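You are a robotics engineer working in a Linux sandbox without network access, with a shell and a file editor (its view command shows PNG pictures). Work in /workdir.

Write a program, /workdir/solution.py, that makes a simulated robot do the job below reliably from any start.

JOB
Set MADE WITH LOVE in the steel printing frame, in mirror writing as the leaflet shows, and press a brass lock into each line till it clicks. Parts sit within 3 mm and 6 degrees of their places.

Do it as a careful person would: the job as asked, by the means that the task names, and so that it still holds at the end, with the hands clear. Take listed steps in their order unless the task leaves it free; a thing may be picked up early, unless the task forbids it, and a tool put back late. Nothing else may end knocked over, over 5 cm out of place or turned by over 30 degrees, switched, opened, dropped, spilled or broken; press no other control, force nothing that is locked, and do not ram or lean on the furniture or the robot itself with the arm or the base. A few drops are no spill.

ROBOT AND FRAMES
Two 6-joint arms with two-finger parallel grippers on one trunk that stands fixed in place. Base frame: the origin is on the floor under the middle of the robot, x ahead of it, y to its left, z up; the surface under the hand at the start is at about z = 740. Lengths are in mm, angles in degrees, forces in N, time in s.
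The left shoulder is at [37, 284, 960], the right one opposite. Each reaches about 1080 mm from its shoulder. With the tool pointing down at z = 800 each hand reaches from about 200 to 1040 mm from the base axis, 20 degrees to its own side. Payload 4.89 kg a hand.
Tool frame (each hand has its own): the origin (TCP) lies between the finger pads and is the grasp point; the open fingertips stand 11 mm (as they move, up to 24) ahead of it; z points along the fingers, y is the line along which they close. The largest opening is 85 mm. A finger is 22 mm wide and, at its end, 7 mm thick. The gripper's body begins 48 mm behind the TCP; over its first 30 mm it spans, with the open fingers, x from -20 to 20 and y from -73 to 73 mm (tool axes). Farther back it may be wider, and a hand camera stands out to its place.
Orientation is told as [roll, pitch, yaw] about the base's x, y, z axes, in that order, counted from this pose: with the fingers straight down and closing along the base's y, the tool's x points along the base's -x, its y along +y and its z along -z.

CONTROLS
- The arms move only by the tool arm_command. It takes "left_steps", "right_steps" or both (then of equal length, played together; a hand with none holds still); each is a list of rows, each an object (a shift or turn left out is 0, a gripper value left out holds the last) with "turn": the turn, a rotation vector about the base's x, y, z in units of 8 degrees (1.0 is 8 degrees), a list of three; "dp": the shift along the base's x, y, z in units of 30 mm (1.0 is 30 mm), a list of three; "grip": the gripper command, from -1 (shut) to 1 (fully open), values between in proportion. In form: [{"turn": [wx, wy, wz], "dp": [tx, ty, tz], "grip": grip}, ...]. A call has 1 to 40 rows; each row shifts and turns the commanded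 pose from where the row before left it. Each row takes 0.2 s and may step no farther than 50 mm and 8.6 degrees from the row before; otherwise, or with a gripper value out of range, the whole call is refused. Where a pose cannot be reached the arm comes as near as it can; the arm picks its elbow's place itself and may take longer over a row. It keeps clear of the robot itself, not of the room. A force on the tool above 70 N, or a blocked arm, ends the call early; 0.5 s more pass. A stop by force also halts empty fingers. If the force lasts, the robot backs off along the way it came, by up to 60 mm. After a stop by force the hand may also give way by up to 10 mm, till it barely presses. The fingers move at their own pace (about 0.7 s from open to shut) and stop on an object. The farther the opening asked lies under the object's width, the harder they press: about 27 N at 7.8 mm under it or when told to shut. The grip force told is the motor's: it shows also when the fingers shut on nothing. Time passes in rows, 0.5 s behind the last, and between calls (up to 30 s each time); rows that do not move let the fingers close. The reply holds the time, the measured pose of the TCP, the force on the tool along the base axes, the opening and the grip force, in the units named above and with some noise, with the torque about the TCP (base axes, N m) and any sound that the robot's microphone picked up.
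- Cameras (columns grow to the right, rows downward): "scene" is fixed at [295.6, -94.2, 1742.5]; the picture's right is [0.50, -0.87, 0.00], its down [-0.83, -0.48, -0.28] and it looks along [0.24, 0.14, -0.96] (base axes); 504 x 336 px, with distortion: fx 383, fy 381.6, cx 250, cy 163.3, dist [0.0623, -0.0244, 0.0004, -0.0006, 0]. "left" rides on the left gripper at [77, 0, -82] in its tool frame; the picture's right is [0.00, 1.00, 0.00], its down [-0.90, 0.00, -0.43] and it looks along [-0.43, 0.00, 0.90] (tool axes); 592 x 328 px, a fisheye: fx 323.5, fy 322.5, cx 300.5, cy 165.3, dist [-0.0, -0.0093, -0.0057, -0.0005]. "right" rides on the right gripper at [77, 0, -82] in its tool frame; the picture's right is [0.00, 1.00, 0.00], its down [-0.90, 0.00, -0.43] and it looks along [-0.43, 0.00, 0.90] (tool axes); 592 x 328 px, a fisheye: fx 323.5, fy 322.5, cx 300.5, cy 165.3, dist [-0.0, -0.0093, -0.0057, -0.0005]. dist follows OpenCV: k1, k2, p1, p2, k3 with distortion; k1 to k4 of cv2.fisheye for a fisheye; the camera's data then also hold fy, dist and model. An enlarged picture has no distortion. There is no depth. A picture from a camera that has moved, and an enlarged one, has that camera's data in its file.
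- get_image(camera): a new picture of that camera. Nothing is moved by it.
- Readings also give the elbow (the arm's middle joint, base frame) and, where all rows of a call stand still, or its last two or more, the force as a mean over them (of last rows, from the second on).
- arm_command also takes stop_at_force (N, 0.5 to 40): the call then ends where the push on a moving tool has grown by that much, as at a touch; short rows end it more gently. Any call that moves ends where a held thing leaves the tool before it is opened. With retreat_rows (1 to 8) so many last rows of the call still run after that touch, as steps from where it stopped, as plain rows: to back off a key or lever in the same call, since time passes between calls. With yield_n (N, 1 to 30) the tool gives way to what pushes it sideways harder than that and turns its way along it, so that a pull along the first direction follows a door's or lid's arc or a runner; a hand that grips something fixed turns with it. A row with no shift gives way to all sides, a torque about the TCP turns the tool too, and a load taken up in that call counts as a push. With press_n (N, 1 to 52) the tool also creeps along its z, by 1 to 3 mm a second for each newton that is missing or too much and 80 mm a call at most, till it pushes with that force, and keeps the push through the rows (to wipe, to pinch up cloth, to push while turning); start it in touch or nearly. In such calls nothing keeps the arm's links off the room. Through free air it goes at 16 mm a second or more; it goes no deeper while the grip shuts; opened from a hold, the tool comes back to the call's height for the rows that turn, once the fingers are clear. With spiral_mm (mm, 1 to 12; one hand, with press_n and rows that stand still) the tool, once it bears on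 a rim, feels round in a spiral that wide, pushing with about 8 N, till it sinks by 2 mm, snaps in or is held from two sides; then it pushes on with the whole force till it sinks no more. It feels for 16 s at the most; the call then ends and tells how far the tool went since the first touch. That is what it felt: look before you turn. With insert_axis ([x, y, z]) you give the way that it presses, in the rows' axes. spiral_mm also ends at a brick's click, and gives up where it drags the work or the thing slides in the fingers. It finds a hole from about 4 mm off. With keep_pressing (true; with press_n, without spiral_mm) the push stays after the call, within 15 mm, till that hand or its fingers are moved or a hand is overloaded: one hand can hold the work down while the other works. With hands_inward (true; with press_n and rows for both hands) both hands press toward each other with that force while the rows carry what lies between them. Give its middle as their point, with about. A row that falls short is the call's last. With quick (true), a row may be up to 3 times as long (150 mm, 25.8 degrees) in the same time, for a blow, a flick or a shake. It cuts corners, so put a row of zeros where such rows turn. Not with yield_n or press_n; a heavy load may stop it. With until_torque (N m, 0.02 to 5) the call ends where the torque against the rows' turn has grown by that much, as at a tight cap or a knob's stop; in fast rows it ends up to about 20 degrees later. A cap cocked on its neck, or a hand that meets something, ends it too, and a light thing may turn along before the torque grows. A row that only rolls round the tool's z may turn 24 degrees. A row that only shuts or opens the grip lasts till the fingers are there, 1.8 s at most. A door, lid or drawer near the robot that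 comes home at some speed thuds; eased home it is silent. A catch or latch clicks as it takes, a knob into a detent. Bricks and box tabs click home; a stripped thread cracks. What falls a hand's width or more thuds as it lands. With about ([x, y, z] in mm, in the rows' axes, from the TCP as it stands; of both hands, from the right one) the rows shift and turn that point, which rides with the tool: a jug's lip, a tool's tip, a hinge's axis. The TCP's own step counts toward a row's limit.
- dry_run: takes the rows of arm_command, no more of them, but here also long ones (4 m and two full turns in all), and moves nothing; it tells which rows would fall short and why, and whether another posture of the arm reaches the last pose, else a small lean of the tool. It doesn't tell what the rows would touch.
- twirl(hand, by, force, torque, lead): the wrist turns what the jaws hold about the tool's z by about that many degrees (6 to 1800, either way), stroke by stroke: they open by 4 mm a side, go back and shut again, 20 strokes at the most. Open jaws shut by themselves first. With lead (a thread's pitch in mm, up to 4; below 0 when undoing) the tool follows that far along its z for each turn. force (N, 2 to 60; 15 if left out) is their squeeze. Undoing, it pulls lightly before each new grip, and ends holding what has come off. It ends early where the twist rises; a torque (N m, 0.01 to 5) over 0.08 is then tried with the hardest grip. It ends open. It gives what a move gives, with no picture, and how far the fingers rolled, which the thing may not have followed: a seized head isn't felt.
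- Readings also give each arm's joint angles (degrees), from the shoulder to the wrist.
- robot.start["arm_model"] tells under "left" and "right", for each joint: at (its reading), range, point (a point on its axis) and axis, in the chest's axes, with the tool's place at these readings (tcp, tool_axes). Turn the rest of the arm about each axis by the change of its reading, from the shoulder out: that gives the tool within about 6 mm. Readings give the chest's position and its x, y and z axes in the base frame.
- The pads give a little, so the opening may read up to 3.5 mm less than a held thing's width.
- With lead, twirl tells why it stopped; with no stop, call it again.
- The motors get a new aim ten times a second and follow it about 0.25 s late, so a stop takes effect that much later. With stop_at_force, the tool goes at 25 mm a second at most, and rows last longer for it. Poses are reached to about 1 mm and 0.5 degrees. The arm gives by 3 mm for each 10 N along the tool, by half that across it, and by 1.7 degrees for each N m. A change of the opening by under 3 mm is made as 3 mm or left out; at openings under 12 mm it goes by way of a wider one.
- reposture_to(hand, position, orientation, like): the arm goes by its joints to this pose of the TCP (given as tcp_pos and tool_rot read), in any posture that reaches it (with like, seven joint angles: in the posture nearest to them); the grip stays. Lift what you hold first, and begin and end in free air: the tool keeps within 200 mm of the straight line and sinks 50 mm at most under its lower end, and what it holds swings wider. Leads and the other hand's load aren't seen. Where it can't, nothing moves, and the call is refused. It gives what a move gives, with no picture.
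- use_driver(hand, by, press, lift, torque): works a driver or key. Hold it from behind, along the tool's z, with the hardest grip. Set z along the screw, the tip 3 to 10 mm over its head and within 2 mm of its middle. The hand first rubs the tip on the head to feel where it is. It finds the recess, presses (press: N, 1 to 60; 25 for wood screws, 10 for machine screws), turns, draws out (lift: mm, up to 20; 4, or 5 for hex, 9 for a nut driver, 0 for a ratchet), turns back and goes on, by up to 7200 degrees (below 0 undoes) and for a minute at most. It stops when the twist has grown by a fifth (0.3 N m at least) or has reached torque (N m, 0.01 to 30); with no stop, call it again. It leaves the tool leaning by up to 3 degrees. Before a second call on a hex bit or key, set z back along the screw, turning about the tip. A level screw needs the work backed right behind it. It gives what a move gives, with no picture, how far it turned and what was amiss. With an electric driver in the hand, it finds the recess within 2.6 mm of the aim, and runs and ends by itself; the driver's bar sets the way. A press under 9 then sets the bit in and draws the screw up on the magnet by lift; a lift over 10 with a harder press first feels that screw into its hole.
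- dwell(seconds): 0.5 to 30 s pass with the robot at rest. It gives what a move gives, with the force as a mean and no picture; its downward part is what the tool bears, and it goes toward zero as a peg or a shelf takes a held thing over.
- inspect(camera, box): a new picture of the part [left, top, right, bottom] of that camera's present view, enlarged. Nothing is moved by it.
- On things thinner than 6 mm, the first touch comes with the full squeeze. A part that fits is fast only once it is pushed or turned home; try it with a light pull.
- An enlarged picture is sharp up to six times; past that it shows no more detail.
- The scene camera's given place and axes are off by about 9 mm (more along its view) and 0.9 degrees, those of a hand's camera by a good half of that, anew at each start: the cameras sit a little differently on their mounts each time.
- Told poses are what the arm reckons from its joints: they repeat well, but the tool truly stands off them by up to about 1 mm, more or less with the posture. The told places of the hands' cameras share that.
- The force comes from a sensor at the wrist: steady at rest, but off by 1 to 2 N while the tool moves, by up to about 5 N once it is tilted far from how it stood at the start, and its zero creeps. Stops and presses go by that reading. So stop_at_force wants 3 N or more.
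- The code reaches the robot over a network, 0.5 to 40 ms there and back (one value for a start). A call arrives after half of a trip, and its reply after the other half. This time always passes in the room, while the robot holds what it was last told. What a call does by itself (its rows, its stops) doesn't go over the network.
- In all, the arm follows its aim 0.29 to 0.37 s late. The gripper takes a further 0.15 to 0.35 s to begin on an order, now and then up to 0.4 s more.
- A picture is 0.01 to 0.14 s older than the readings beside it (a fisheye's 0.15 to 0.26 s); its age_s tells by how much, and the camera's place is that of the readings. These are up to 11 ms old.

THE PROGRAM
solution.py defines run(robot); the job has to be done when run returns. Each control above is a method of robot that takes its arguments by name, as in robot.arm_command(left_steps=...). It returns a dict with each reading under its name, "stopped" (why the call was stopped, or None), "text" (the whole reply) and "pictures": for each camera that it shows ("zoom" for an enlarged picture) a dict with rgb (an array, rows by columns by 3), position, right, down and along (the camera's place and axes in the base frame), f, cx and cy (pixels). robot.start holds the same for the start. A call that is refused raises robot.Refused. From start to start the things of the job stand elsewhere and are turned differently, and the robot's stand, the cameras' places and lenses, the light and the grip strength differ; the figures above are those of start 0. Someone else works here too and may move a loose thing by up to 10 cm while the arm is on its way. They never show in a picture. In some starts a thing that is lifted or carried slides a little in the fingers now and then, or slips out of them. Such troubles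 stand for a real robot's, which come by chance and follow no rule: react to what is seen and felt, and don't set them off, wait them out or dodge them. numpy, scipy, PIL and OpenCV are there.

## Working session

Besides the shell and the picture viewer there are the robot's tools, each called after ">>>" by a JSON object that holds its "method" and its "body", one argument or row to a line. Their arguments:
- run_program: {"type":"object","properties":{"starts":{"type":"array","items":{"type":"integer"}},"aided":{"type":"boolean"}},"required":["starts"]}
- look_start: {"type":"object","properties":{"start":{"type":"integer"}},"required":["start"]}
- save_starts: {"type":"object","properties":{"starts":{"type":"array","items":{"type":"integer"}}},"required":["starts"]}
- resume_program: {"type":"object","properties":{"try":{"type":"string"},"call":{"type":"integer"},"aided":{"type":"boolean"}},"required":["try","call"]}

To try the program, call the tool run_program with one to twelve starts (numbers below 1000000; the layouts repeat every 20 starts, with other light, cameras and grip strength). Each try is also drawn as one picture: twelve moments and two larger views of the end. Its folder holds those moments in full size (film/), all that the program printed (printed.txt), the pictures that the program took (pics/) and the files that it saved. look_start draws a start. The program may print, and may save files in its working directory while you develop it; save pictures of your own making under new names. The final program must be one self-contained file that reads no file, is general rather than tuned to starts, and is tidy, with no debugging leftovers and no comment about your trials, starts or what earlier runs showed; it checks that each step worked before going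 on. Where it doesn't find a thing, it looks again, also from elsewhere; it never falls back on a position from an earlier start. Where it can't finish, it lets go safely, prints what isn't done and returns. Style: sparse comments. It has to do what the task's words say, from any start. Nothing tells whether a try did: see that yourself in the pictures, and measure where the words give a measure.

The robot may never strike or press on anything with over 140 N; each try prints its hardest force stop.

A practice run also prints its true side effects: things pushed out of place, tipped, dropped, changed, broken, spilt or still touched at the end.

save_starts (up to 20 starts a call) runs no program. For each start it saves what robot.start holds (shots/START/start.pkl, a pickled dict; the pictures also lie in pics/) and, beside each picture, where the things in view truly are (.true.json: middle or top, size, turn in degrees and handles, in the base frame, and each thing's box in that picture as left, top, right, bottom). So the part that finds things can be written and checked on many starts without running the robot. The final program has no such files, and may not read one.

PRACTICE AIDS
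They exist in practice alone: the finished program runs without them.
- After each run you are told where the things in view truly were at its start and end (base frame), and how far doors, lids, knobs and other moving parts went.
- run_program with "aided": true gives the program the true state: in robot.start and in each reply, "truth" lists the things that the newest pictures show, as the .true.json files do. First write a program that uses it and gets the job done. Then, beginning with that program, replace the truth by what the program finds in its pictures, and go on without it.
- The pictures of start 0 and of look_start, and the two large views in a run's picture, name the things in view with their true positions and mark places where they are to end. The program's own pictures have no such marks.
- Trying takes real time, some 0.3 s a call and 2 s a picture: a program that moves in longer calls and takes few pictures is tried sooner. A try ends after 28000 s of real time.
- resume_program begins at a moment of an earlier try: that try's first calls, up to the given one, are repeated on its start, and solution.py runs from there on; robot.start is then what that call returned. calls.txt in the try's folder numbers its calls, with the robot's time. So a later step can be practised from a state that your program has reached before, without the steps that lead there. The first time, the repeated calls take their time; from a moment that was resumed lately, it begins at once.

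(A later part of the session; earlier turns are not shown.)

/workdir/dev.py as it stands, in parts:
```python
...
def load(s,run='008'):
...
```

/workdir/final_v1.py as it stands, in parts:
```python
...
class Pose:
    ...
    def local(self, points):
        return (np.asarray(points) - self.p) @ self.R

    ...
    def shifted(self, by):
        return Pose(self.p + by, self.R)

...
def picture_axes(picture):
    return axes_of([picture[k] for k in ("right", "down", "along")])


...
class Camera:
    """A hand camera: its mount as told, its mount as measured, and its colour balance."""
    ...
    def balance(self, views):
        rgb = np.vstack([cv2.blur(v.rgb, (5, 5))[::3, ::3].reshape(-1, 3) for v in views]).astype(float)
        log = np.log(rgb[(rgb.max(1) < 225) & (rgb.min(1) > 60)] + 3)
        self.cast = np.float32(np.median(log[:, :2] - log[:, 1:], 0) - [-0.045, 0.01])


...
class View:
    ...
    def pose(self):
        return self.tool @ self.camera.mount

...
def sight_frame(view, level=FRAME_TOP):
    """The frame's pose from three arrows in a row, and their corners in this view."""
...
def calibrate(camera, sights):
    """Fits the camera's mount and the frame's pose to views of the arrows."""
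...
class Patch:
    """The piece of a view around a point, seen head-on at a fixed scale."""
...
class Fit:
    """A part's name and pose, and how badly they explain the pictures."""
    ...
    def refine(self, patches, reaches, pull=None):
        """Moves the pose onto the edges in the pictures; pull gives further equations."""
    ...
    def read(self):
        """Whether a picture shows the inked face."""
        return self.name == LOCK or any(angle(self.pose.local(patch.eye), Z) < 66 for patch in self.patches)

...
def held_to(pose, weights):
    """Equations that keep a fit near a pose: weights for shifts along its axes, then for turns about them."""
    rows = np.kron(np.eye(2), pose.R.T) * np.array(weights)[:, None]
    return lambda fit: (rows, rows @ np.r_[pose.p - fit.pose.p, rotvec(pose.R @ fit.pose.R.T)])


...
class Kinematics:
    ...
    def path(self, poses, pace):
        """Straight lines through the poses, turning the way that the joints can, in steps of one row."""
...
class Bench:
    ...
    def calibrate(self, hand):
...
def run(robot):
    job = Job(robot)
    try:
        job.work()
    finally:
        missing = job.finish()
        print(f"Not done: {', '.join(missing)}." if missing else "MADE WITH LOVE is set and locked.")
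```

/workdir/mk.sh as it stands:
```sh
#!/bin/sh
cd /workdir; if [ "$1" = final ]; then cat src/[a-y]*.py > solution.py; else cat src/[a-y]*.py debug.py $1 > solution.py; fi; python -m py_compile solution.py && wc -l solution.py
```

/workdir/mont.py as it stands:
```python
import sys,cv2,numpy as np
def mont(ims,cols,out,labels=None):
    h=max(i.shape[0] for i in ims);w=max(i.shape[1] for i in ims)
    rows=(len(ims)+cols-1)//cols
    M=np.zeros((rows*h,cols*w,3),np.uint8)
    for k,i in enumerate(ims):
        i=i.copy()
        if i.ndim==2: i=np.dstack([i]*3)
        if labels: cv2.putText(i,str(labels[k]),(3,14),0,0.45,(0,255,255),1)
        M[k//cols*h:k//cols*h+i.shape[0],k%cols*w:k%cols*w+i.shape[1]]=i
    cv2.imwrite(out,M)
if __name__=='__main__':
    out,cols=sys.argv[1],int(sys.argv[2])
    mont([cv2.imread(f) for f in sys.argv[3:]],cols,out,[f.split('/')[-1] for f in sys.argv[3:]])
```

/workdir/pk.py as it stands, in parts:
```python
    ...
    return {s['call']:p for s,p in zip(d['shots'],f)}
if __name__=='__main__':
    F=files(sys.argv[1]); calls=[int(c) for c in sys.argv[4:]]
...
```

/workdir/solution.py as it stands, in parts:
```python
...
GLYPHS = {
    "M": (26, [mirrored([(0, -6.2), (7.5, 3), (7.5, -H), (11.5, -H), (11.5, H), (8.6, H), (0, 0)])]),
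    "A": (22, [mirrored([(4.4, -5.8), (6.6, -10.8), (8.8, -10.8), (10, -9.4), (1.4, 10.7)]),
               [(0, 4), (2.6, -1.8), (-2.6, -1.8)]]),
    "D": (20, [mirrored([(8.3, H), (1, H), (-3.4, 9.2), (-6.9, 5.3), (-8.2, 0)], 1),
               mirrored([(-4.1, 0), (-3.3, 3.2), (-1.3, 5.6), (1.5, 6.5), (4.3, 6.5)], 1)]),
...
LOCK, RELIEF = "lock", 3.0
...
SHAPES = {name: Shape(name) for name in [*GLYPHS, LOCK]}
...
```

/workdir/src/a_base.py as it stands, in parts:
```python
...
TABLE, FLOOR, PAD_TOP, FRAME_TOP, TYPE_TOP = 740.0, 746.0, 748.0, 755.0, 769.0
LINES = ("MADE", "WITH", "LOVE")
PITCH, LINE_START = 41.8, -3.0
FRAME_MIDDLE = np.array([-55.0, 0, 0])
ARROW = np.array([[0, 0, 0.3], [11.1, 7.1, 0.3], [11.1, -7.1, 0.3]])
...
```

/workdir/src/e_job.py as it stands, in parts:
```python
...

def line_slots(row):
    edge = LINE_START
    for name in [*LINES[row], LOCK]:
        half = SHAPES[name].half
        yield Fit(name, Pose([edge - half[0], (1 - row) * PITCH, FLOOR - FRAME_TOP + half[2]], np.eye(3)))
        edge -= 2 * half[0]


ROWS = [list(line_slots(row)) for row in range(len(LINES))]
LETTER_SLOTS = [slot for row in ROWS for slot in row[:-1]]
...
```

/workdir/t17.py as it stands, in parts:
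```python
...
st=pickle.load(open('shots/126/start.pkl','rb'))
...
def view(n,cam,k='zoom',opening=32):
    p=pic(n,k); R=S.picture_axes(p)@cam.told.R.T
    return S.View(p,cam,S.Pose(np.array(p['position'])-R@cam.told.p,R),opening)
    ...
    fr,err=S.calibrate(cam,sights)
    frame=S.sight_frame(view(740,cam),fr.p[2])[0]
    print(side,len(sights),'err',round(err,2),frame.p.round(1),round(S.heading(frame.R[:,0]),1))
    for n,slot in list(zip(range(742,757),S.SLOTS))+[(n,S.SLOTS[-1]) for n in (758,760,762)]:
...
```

```bash
cd /workdir; python - <<'E'
import re
s=open('t17.py').read()
s=s.replace("    frame=S.sight_frame(view(740,cam),fr.p[2])[0]\n","    f=S.sight_frame(view(740,cam),fr.p[2]); print(side,len(sights),err,fr.p,f is not None)\n    if not f: continue\n    frame=f[0]\n")
open('t17.py','w').write(s)
E
python t17.py final_v1.py; cat runs/015_start126/pics/740_zoom.json; echo; cat runs/015_start126/pics/030_zoom.json; echo; python -c "
import pickle;st=pickle.load(open('shots/126/start.pkl','rb'))
print({k:v for k,v in st['pictures']['left'].items() if k!='rgb'})"; python mont.py view/a.png 3 runs/015_start126/pics/{740,726,030}_zoom.png; head -c 1500 shots/126/pics/000_scene.true.json
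```

```text
right 6 0.20550663642609415 [592.74822909 -65.16298909 755.13246263] False
left 6 0.18308552054086352 [592.3891528  -65.36617946 755.08948447] True
left 6 err 0.18 [592.8 -66.5 754.8] -91.3
  742 M [-16.   41.8   1. ] off [-0.21  0.66  0.  ] rot 0.2 sup 0.77 cov 1.00
  743 A [-40.   41.8   1. ] off [-0.62  0.68 -0.  ] rot 0.1 sup 0.77 cov 1.00
  744 D [-61.   41.8   1. ] off [-0.64  0.64  0.  ] rot 0.2 sup 0.76 cov 1.00
  745 E [-80.   41.8   1. ] off [-0.46  0.52  0.  ] rot 0.2 sup 0.76 cov 1.00
  746 W [-18.   0.   1.] off [-0.06  0.03  0.  ] rot 0.4 sup 0.73 cov 1.00
  747 I [-39.   0.   1.] off [-0.13 -0.07  0.  ] rot 0.0 sup 0.75 cov 1.00
  748 T [-55.   0.   1.] off [-0.51 -0.01  0.01] rot 0.1 sup 0.85 cov 1.00
  749 H [-77.   0.   1.] off [-0.67  0.12  0.01] rot 0.2 sup 0.68 cov 0.91
  750 L [-11.5 -41.8   1. ] off [ 0.11 -0.46  0.  ] rot 0.0 sup 0.71 cov 1.00
  751 O [-33.  -41.8   1. ] off [-0.21 -0.12  0.  ] rot 0.8 sup 0.79 cov 1.00
  752 V [-58.  -41.8   1. ] off [-1.08 -0.19  0.01] rot 0.1 sup 0.84 cov 0.99
  753 E [-79.  -41.8   1. ] off [-1.74 -0.24  0.01] rot 0.5 sup 0.62 cov 0.95
  754 lock [-97.   41.8   0.5] off [-1.81  0.54 -0.  ] rot 2.5 sup 0.61 cov 1.00
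  755 lock [-97.    0.    0.5] off [-1.54 -0.06  0.01] rot 0.3 sup 0.65 cov 1.00
  756 lock [-96.  -41.8   0.5] off [-3.05 -0.41  0.01] rot 0.1 sup 0.80 cov 0.19
  758 lock [-96.  -41.8   0.5] off [-0.85 -0.88 -0.  ] rot 0.4 sup 0.49 cov 1.00
  760 lock [-96.  -41.8   0.5] off [-2.75 -0.45  0.  ] rot 0.0 sup 0.69 cov 1.00
  762 lock [-96.  -41.8   0.5] off [-2.92 -0.22  0.  ] rot 0.1 sup 0.91 cov 1.00
{"position": [590.5, -78.5, 930.3], "right": [-0.0055, 1.0, -0.0005], "down": [0.9765, 0.0055, 0.2154], "along": [0.2154, 0.0007, -0.9765], "f": 706.7, "cx": 294.4, "cy": 444.9, "age_s": 0.191}
{"position": [594.0, -77.1, 1054.9], "right": [-0.0004, 1.0, -0.0047], "down": [0.9957, 0.0007, 0.0927], "along": [0.0927, -0.0046, -0.9957], "f": 1181.0, "cx": 295.8, "cy": 424.0, "age_s": 0.19}
{'position': array([ 467.2,  132.7, 1067.9]), 'right': array([-0.0011,  1.    , -0.0014]), 'down': array([0.9036, 0.0017, 0.4284]), 'along': array([ 4.284e-01, -7.000e-04, -9.036e-01]), 'f': 323.5, 'cx': 300.5, 'cy': 165.3, 'fy': 322.5, 'dist': array([-0.    , -0.0093, -0.0057, -0.0005]), 'model': 'fisheye', 'age_s': 0.178}
{"time_s": 0.0, "things": [{"name": "steel printing frame", "centre": [594.0, -9.0, 747.0], "size": [140.0, 136.0, 15.0], "yaw": -91.0, "tilt": 0, "foot_top_z": [740.0, 755.0], "box": [241, 178, 306, 225]}, {"name": "letter m block", "centre": [623.0, -120.0, 757.0], "size": [26.0, 24.0, 23.0], "yaw": 121.0, "tilt": 24, "foot_top_z": [740.0, 775.0], "box": [280, 169, 289, 180]}, {"name": "letter a block", "centre": [652.0, 275.0, 760.0], "size": [22.0, 24.0, 23.0], "yaw": -41.0, "tilt": 0, "foot_top_z": [748.0, 771.0], "box": [189, 244, 201, 258]}, {"name": "letter d block", "centre": [700.0, 300.0, 760.0], "size": [20.0, 24.0, 23.0], "yaw": -156.0, "tilt": 0, "foot_top_z":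 [748.0, 771.0], "box": [168, 243, 179, 256]}, {"name": "letter e block", "centre": [616.0, 143.0, 760.0], "size": [18.0, 24.0, 23.0], "yaw": 135.0, "tilt": 0, "foot_top_z": [748.0, 771.0], "box": [233, 219, 243, 230]}, {"name": "letter w block", "centre": [503.0, 302.0, 760.0], "size": [30.0, 24.0, 23.0], "yaw": -94.0, "tilt": 0, "foot_top_z": [748.0, 771.0], "box": [230, 275, 246, 293]}, {"name": "letter i block", "centre": [470.0, -294.0, 760.0], "size": [12.0, 24.0, 23.0], "yaw": 58.0, "tilt": 0, "foot_top_z": [748.0, 771.0], "box": [351, 157, 358, 167]}, {"name": "letter t block", "centre": [658.0, 102.0, 760.0], "size": [20.0, 24.0, 23.0], "yaw": -109.0, "tilt": 0, "foot_top_z": [748.0, 771.0], "box": [228, 204, 239, 217]}, {"name": "letter h block", "centre": [500.0, 149.0, 760.0], "size": [24.0, 24.
```

```bash
cd /workdir; python - <<'E'
import json
j=json.load(open('shots/126/pics/000_scene.true.json'))
print(j.keys())
for t in j['things']:
    print({k:v for k,v in t.items() if k not in('box','foot_top_z')})
E
ls start0 start0/pics pics | head -40
```

```text
dict_keys(['time_s', 'things'])
{'name': 'steel printing frame', 'centre': [594.0, -9.0, 747.0], 'size': [140.0, 136.0, 15.0], 'yaw': -91.0, 'tilt': 0}
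{'name': 'letter m block', 'centre': [623.0, -120.0, 757.0], 'size': [26.0, 24.0, 23.0], 'yaw': 121.0, 'tilt': 24}
{'name': 'letter a block', 'centre': [652.0, 275.0, 760.0], 'size': [22.0, 24.0, 23.0], 'yaw': -41.0, 'tilt': 0}
{'name': 'letter d block', 'centre': [700.0, 300.0, 760.0], 'size': [20.0, 24.0, 23.0], 'yaw': -156.0, 'tilt': 0}
{'name': 'letter e block', 'centre': [616.0, 143.0, 760.0], 'size': [18.0, 24.0, 23.0], 'yaw': 135.0, 'tilt': 0}
{'name': 'letter w block', 'centre': [503.0, 302.0, 760.0], 'size': [30.0, 24.0, 23.0], 'yaw': -94.0, 'tilt': 0}
{'name': 'letter i block', 'centre': [470.0, -294.0, 760.0], 'size': [12.0, 24.0, 23.0], 'yaw': 58.0, 'tilt': 0}
{'name': 'letter t block', 'centre': [658.0, 102.0, 760.0], 'size': [20.0, 24.0, 23.0], 'yaw': -109.0, 'tilt': 0}
{'name': 'letter h block', 'centre': [500.0, 149.0, 760.0], 'size': [24.0, 24.0, 23.0], 'yaw': 89.0, 'tilt': 0}
{'name': 'letter l block', 'centre': [705.0, -131.0, 760.0], 'size': [17.0, 24.0, 23.0], 'yaw': -174.0, 'tilt': 0}
{'name': 'letter o block', 'centre': [705.0, 147.0, 760.0], 'size': [26.0, 24.0, 23.0], 'yaw': 119.0, 'tilt': 0}
{'name': 'letter v block', 'centre': [515.0, -351.0, 760.0], 'size': [24.0, 24.0, 23.0], 'yaw': 176.0, 'tilt': 0}
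{'name': 'letter e block', 'centre': [498.0, -130.0, 760.0], 'size': [18.0, 24.0, 23.0], 'yaw': -94.0, 'tilt': 0}
{'name': 'brass lock', 'centre': [426.0, 172.0, 748.0], 'size': [16.0, 24.0, 19.0], 'yaw': -155.0, 'tilt': 90}
{'name': 'brass lock', 'centre': [675.0, -315.0, 757.0], 'size': [16.0, 24.0, 19.0], 'yaw': 24.0, 'tilt': 0}
{'name': 'brass lock', 'centre': [704.0, -263.0, 757.0], 'size': [16.0, 24.0, 19.0], 'yaw': 1.0, 'tilt': 0}
pics:

start0:
pics

start0/pics:
000_left.json
000_left.png
000_right.json
000_right.png
000_scene.json
000_scene.png
```

View /workdir/runs/015_start126/film.png

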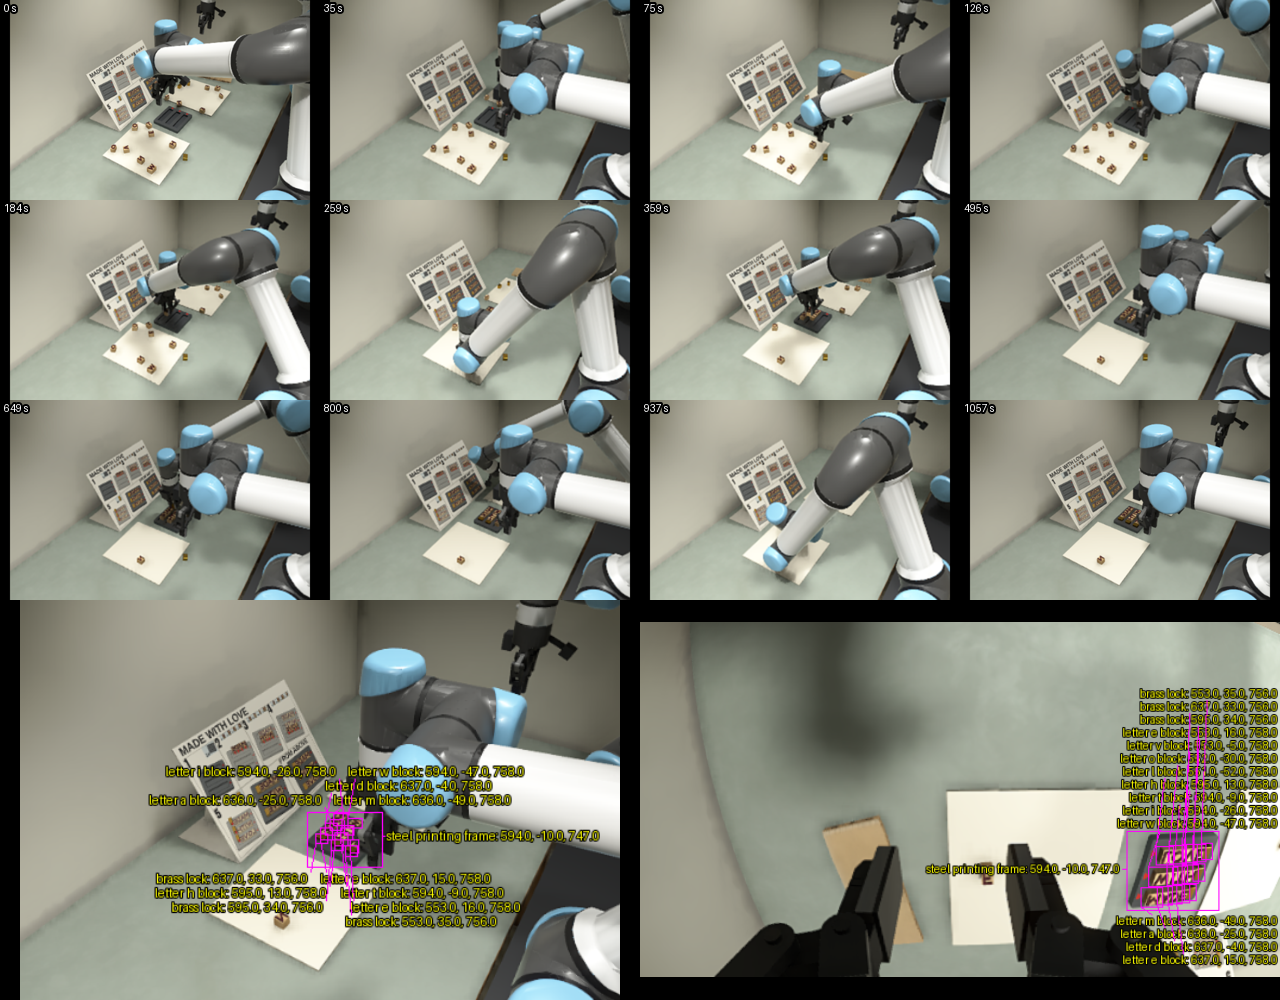

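View /workdir/start0/pics/000_scene.png

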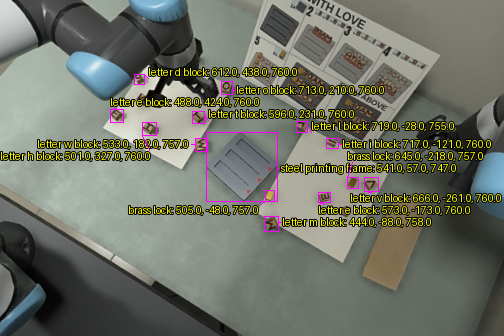

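```bash
cd /workdir; cat start0/pics/000_scene.json | head -c 1200; echo; cat sm.py; ls runs
```

```text
{"position": [295.6, -94.2, 1742.5], "right": [0.4972, -0.8677, 0.0], "down": [-0.8327, -0.4771, -0.281], "along": [0.2438, 0.1397, -0.9597], "f": 383.0, "cx": 250.0, "cy": 163.3, "fy": 381.6, "dist": [0.0623, -0.0244, 0.0004, -0.0006, 0], "model": "radial", "age_s": 0.097}
import sys,glob,re,os
for d in sorted(glob.glob(f'runs/{sys.argv[1]}_start*'),key=lambda d:int(d.split('start')[1])):
    L=open(d+'/log.txt').read().split('\n') if os.path.exists(d+'/log.txt') else []
    calls=open(d+'/calls.txt').read().strip().split('\n')[-1]
    tr=[re.sub(r'\] (\w+) .*TROUBLE',r']',l) for l in L if 'TROUBLE' in l and re.match(r'\[\d+\] (step|let_go|survey)',l)]
    n=lambda k:sum(bool(re.search(k,l)) for l in L)
    print(d[5:],calls[:-12],'put',n(r'\] put_down'),'desc',n(r'feel.* (6|10) 1.8'),'press',n('press_n'),'|',' '.join(tr)[:400],'|',open(d+'/printed.txt').read().strip().split('\n')[-1][:150])
002_start1
003_start0
004_start4
005_start4
006_start0
006_start10
006_start15
006_start7
007_start2
008_start20
008_start21
008_start22
008_start23
008_start24
008_start25
008_start26
008_start27
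008_start28
008_start29
009_start41
009_start44
009_start47
010_start60
010_start61
010_start62
010_start63
010_start64
010_start65
010_start66
010_start68
010_start69
010_start70
011_start71
011_start72
011_start73
011_start74
011_start82
011_start89
012_start72
012_start74
013_start87
013_start91
013_start92
013_start93
013_start94
013_start95
013_start96
013_start97
013_start98
013_start99
014_start101
014_start103
014_start108
014_start110
015_start120
015_start121
015_start122
015_start123
015_start124
015_start125
015_start126
015_start128
015_start129
015_start130
```

```bash
cd /workdir; cat > t18.py <<'E'
import pickle, json, glob, os, numpy as np, cv2, importlib.util, sys
from PIL import Image
from multiprocessing import Pool
spec=importlib.util.spec_from_file_location('s','final_v1.py'); S=importlib.util.module_from_spec(spec); spec.loader.exec_module(S)
st=pickle.load(open('shots/126/start.pkl','rb'))
def one(run):
    d=run+'/pics/'
    def pic(f):
        p=json.load(open(f[:-4]+'.json')); p['rgb']=np.array(Image.open(f).convert('RGB')); return p
    def view(f,cam):
        p=pic(f); R=S.picture_axes(p)@cam.told.R.T
        return S.View(p,cam,S.Pose(np.array(p['position'])-R@cam.told.p,R),32)
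    num=lambda f:int(os.path.basename(f).split('_')[0])
    zs=sorted(glob.glob(d+'*_zoom.png'),key=num)
    cams={}; k=1
    for side in ('right','left'):
        cam=S.Camera(st,side)
        cam.balance([view(f,cam) for f in sorted(glob.glob(d+f'*_{side}.png'),key=num)[1:5]])
        sights=[]; first=k
        while len(sights)<6 and k-first<8:
            v=view(zs[k],cam); f=S.sight_frame(v); k+=1
            if f: sights.append((v,*f))
        fr,err=S.calibrate(cam,sights); cams[side]=cam,fr,err
    ns=[num(f) for f in zs]
    i=max(i for i in range(len(ns)-12) if ns[i+11]-ns[i]==11 and ns[i]-ns[i-1]>1)
    best=None
    for side,(cam,fr,err) in cams.items():
        f=S.sight_frame(view(zs[i-1],cam),fr.p[2])
        if not f: continue
        frame=f[0]; out=[]; sup=[]
        for z,slot in zip(zs[i:i+15],S.SLOTS):
            goal=frame@slot.pose
            if slot.name==S.LOCK: seed=goal.shifted(-1.5*goal.R[:,0])
            else: seed=goal
            patch=S.Patch(view(z,cam),goal.p)
            fit=S.Fit(slot.name,seed).refine([patch],(2.5,1.7,1.2,1),S.held_to(seed,[0.05,0.05,5,3,3,0.05]))
            out.append(goal.local(fit.pose.p)); sup.append(fit.support)
        out=np.array(out); c=np.abs(out[:,1]).mean()+np.abs(out[[0,4,8],0]).mean()
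        if best is None or c<best[0]: best=c,side,err,out,min(sup)
    if best is None: return run+' none'
    return run[5:]+' '+best[1][0]+' e%.2f s%.2f '%(best[2],best[4])+' '.join('%5.1f'%v+(' |' if k%4==3 else '') for k,v in enumerate(best[3][:,0]))
def safe(r):
    try: return one(r)
    except Exception as e: return r+' '+repr(e)
if __name__=='__main__':
    runs=sorted(sum([glob.glob(f'runs/{a}_start*') for a in sys.argv[1:]],[]))
    with Pool(4) as p:
        for l in p.map(safe,runs): print(l)
E
OMP_NUM_THREADS=1 python t18.py 013 015
```

```text
013_start87 r e0.15 s0.60   0.0  -0.4  -0.3  -0.3 |  -0.0  -0.3  -0.5  -0.6 |  -0.1  -0.3  -1.0  -1.2 |  -1.9  -1.8  -1.9
013_start91 r e0.14 s0.59  -0.2  -0.5  -0.6  -0.4 |  -0.1  -0.3  -0.5  -0.6 |  -0.0  -0.2  -1.0  -1.9 |  -2.2  -2.1  -2.1
013_start92 r e0.26 s0.69  -0.2  -0.6  -0.7  -0.5 |  -0.3  -0.3  -0.8  -0.7 |  -0.2  -0.6  -1.3  -2.4 |  -2.3  -2.2  -3.4
013_start93 l e0.14 s0.67  -0.2  -0.7  -1.0  -1.0 |  -0.3  -0.7  -0.9  -0.9 |   0.0  -0.3  -1.1  -1.4 |  -1.7  -1.7  -2.9
013_start94 r e0.19 s0.67   0.6   0.2   0.2   0.3 |   0.6   0.6   0.2   0.1 |   0.6   0.3  -0.4  -0.7 |  -1.3  -1.8  -2.7
013_start95 r e0.14 s0.61   0.2  -0.1  -0.1   0.0 |   0.2   0.2  -0.0  -0.3 |   0.3   0.1  -0.4  -0.9 |  -1.7  -1.6  -0.0
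013_start96 l e0.20 s0.71  -0.5  -0.8  -0.8  -0.8 |  -0.3  -0.5  -0.8  -1.0 |  -0.2  -0.4  -1.1  -1.5 |  -2.2  -2.3  -3.3
013_start97 l e0.15 s0.64   0.3  -0.1  -0.1  -0.2 |   0.1   0.2   0.1  -0.2 |   0.4   0.1  -0.6  -0.9 |  -1.8  -1.6  -1.2
013_start98 r e0.18 s0.66  -0.3  -0.6  -0.6  -0.3 |  -0.3  -0.3  -0.7  -0.8 |  -0.1  -0.5  -1.3  -1.9 |  -2.0  -2.1  -3.1
013_start99 r e0.16 s0.71  -0.5  -0.6  -0.7  -0.5 |  -0.4  -0.4  -0.6  -0.9 |  -0.4  -0.6  -1.3  -2.0 |  -2.4  -2.4  -3.5
015_start120 r e0.23 s0.61   0.1  -0.4  -0.5  -0.3 |   0.3   0.1  -0.3  -0.5 |   0.5  -0.1  -0.7  -1.3 |  -1.7  -1.6  -2.7
015_start121 r e0.15 s0.64  -0.1  -0.7  -0.9  -0.6 |  -0.3  -0.4  -0.7  -0.7 |  -0.1  -0.5  -1.1  -1.4 |  -1.9  -1.9  -2.9
015_start122 r e0.17 s0.00   0.0  -0.1  -0.2  -0.1 |   0.1   0.0  -0.4  -0.3 |   0.1  -0.2  -0.7  -1.1 |  -1.5  -1.5  -1.5
015_start123 l e0.19 s0.65  -0.1  -0.3  -0.4  -0.5 |   0.1  -0.2  -0.6  -0.7 |   0.3  -0.1  -0.8  -1.4 |  -1.6  -1.9  -2.9
015_start124 l e0.15 s0.68  -0.4  -0.7  -0.6  -0.6 |  -0.3  -0.5  -0.7  -0.8 |  -0.0  -0.3  -1.2  -1.6 |  -2.1  -2.1  -3.3
015_start125 l e0.28 s0.00  -0.3  -0.5  -0.5  -0.3 |  -0.2  -0.2  -0.5  -0.6 |  -0.2  -0.4  -1.1  -1.6 |  -1.5  -1.5  -1.5
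015_start126 l e0.18 s0.62  -0.2  -0.6  -0.6  -0.5 |  -0.1  -0.1  -0.5  -0.7 |   0.1  -0.2  -1.1  -1.7 |  -2.1  -2.1  -3.1
015_start128 r e0.18 s0.61  -0.3  -0.6  -0.6  -0.4 |  -0.3  -0.2  -0.6  -0.7 |  -0.2  -0.6  -1.3  -2.0 |  -2.1  -2.1  -3.0
015_start129 r e0.18 s0.68  -0.1  -0.6  -0.7  -0.7 |  -0.1  -0.3  -0.5  -0.6 |  -0.1  -0.5  -1.1  -1.4 |  -2.0  -2.1  -3.1
015_start130 l e0.19 s0.62   0.2  -0.1  -0.2  -0.6 |   0.4   0.2  -0.1  -0.3 |   0.7   0.2  -0.5  -0.9 |  -1.3  -1.6  -2.6
```

```bash
cd /workdir; python - <<'E'
import glob,os,cv2
from mont import mont
num=lambda f:int(os.path.basename(f).split('_')[0])
ims=[];lab=[]
for r in ('013_start87','013_start91','013_start95','013_start97','015_start122','015_start125'):
    zs=sorted(glob.glob(f'runs/{r}/pics/*_zoom.png'),key=num)
    for f in zs[-2:]:
        ims.append(cv2.resize(cv2.imread(f),(370,370),interpolation=cv2.INTER_AREA)); lab.append(r[4:]+' '+str(num(f)))
mont(ims,4,'view/a.png',lab)
E
```

```text
(no output)
```

View /workdir/view/a.png

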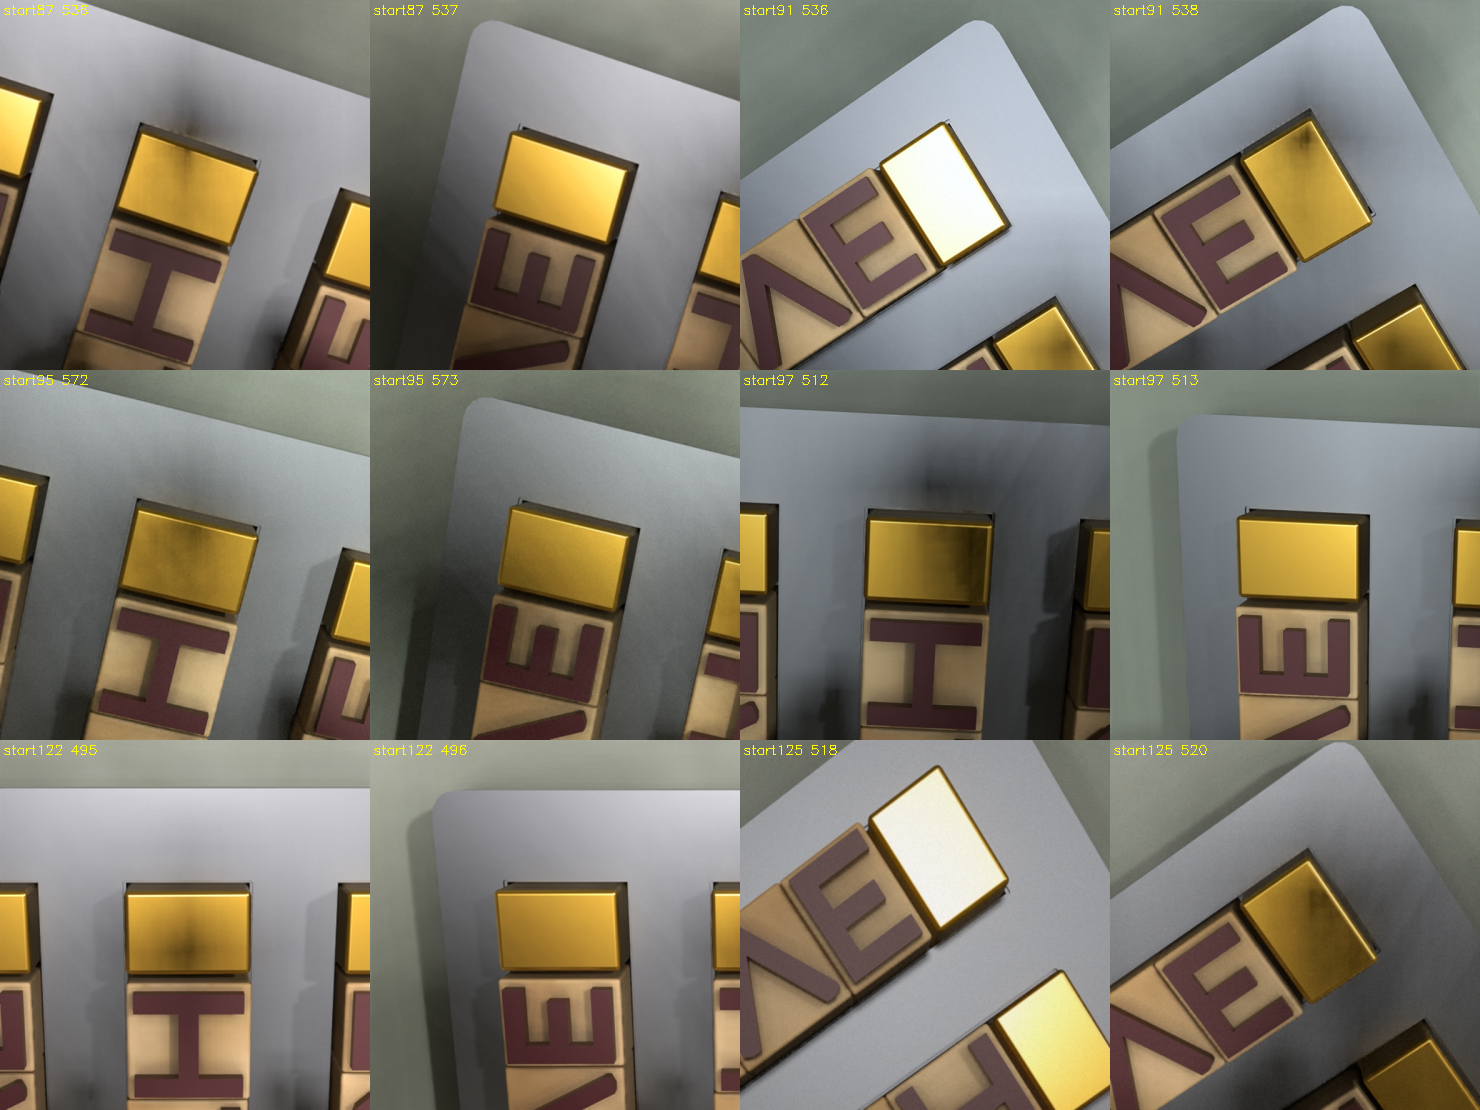

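```bash
cd /workdir; python - <<'E'
p='src/a_base.py'; s=open(p).read()
s=s.replace("PITCH, LINE_START = 41.8, -3.0\n","PITCH, LINE_START, LINE_LENGTH, LOCK_PLACE = 41.8, -3.0, 86.5, -98.3\n"); open(p,'w').write(s)
p='src/e_job.py'; s=open(p).read()
old=s[s.index("def line_slots(row):"):s.index("ROWS = [list")]
new='''def line_slots(row):
    widths = np.array([GLYPHS[name][0] for name in LINES[row]])
    places = LINE_START - (widths.cumsum() - widths / 2) * LINE_LENGTH / widths.sum()
    for name, x in zip([*LINES[row], LOCK], [*places, LOCK_PLACE]):
        yield Fit(name, Pose([x, (1 - row) * PITCH, FLOOR - FRAME_TOP + SHAPES[name].half[2]], np.eye(3)))


'''
open(p,'w').write(s.replace(old,new))
E
./mk.sh final; cp solution.py final_v2.py; diff final_v1.py final_v2.py; python t17.py final_v2.py
```

```text
1603 solution.py
19c19
< PITCH, LINE_START = 41.8, -3.0
---
> PITCH, LINE_START, LINE_LENGTH, LOCK_PLACE = 41.8, -3.0, 86.5, -98.3
941,945c941,944
<     edge = LINE_START
<     for name in [*LINES[row], LOCK]:
<         half = SHAPES[name].half
<         yield Fit(name, Pose([edge - half[0], (1 - row) * PITCH, FLOOR - FRAME_TOP + half[2]], np.eye(3)))
<         edge -= 2 * half[0]
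---
>     widths = np.array([GLYPHS[name][0] for name in LINES[row]])
>     places = LINE_START - (widths.cumsum() - widths / 2) * LINE_LENGTH / widths.sum()
>     for name, x in zip([*LINES[row], LOCK], [*places, LOCK_PLACE]):
>         yield Fit(name, Pose([x, (1 - row) * PITCH, FLOOR - FRAME_TOP + SHAPES[name].half[2]], np.eye(3)))
right 6 0.20550663642609415 [592.74822909 -65.16298909 755.13246263] False
left 6 0.18308552054086352 [592.3891528  -65.36617946 755.08948447] True
left 6 err 0.18 [592.8 -66.5 754.8] -91.3
  742 M [-16.1  41.8   1. ] off [-0.14  0.66  0.  ] rot 0.2 sup 0.77 cov 1.00
  743 A [-40.2  41.8   1. ] off [-0.39  0.68 -0.  ] rot 0.1 sup 0.77 cov 1.00
  744 D [-61.3  41.8   1. ] off [-0.3   0.64  0.  ] rot 0.2 sup 0.77 cov 1.00
  745 E [-80.4  41.8   1. ] off [-0.01  0.51  0.  ] rot 0.1 sup 0.74 cov 1.00
  746 W [-18.1   0.    1. ] off [0.04 0.02 0.  ] rot 0.4 sup 0.73 cov 1.00
  747 I [-39.2   0.    1. ] off [ 0.11 -0.06  0.  ] rot 0.0 sup 0.76 cov 1.00
  748 T [-55.3   0.    1. ] off [-0.21 -0.01  0.01] rot 0.1 sup 0.84 cov 1.00
  749 H [-77.4   0.    1. ] off [-0.23  0.13  0.01] rot 0.3 sup 0.69 cov 0.91
  750 L [-11.6 -41.8   1. ] off [ 0.26 -0.48  0.  ] rot 0.1 sup 0.73 cov 1.00
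  751 O [-33.5 -41.8   1. ] off [ 0.25 -0.12  0.01] rot 0.5 sup 0.80 cov 1.00
  752 V [-59.  -41.8   1. ] off [-0.11 -0.19  0.01] rot 0.0 sup 0.82 cov 0.99
  753 E [-80.3 -41.8   1. ] off [-0.53 -0.25  0.  ] rot 0.6 sup 0.64 cov 0.94
  754 lock [-98.3  41.8   0.5] off [-0.8   0.49 -0.01] rot 0.2 sup 0.74 cov 1.00
  755 lock [-98.3   0.    0.5] off [-0.78 -0.09 -0.  ] rot 0.1 sup 0.82 cov 1.00
  756 lock [-98.3 -41.8   0.5] off [-0.84 -0.45  0.  ] rot 0.2 sup 0.78 cov 0.19
  758 lock [-98.3 -41.8   0.5] off [-1.44 -0.94 -0.  ] rot 0.1 sup 0.93 cov 1.00
  760 lock [-98.3 -41.8   0.5] off [-0.63 -0.45 -0.  ] rot 0.1 sup 0.73 cov 1.00
  762 lock [-98.3 -41.8   0.5] off [-0.61 -0.24  0.  ] rot 0.1 sup 0.93 cov 1.00
```

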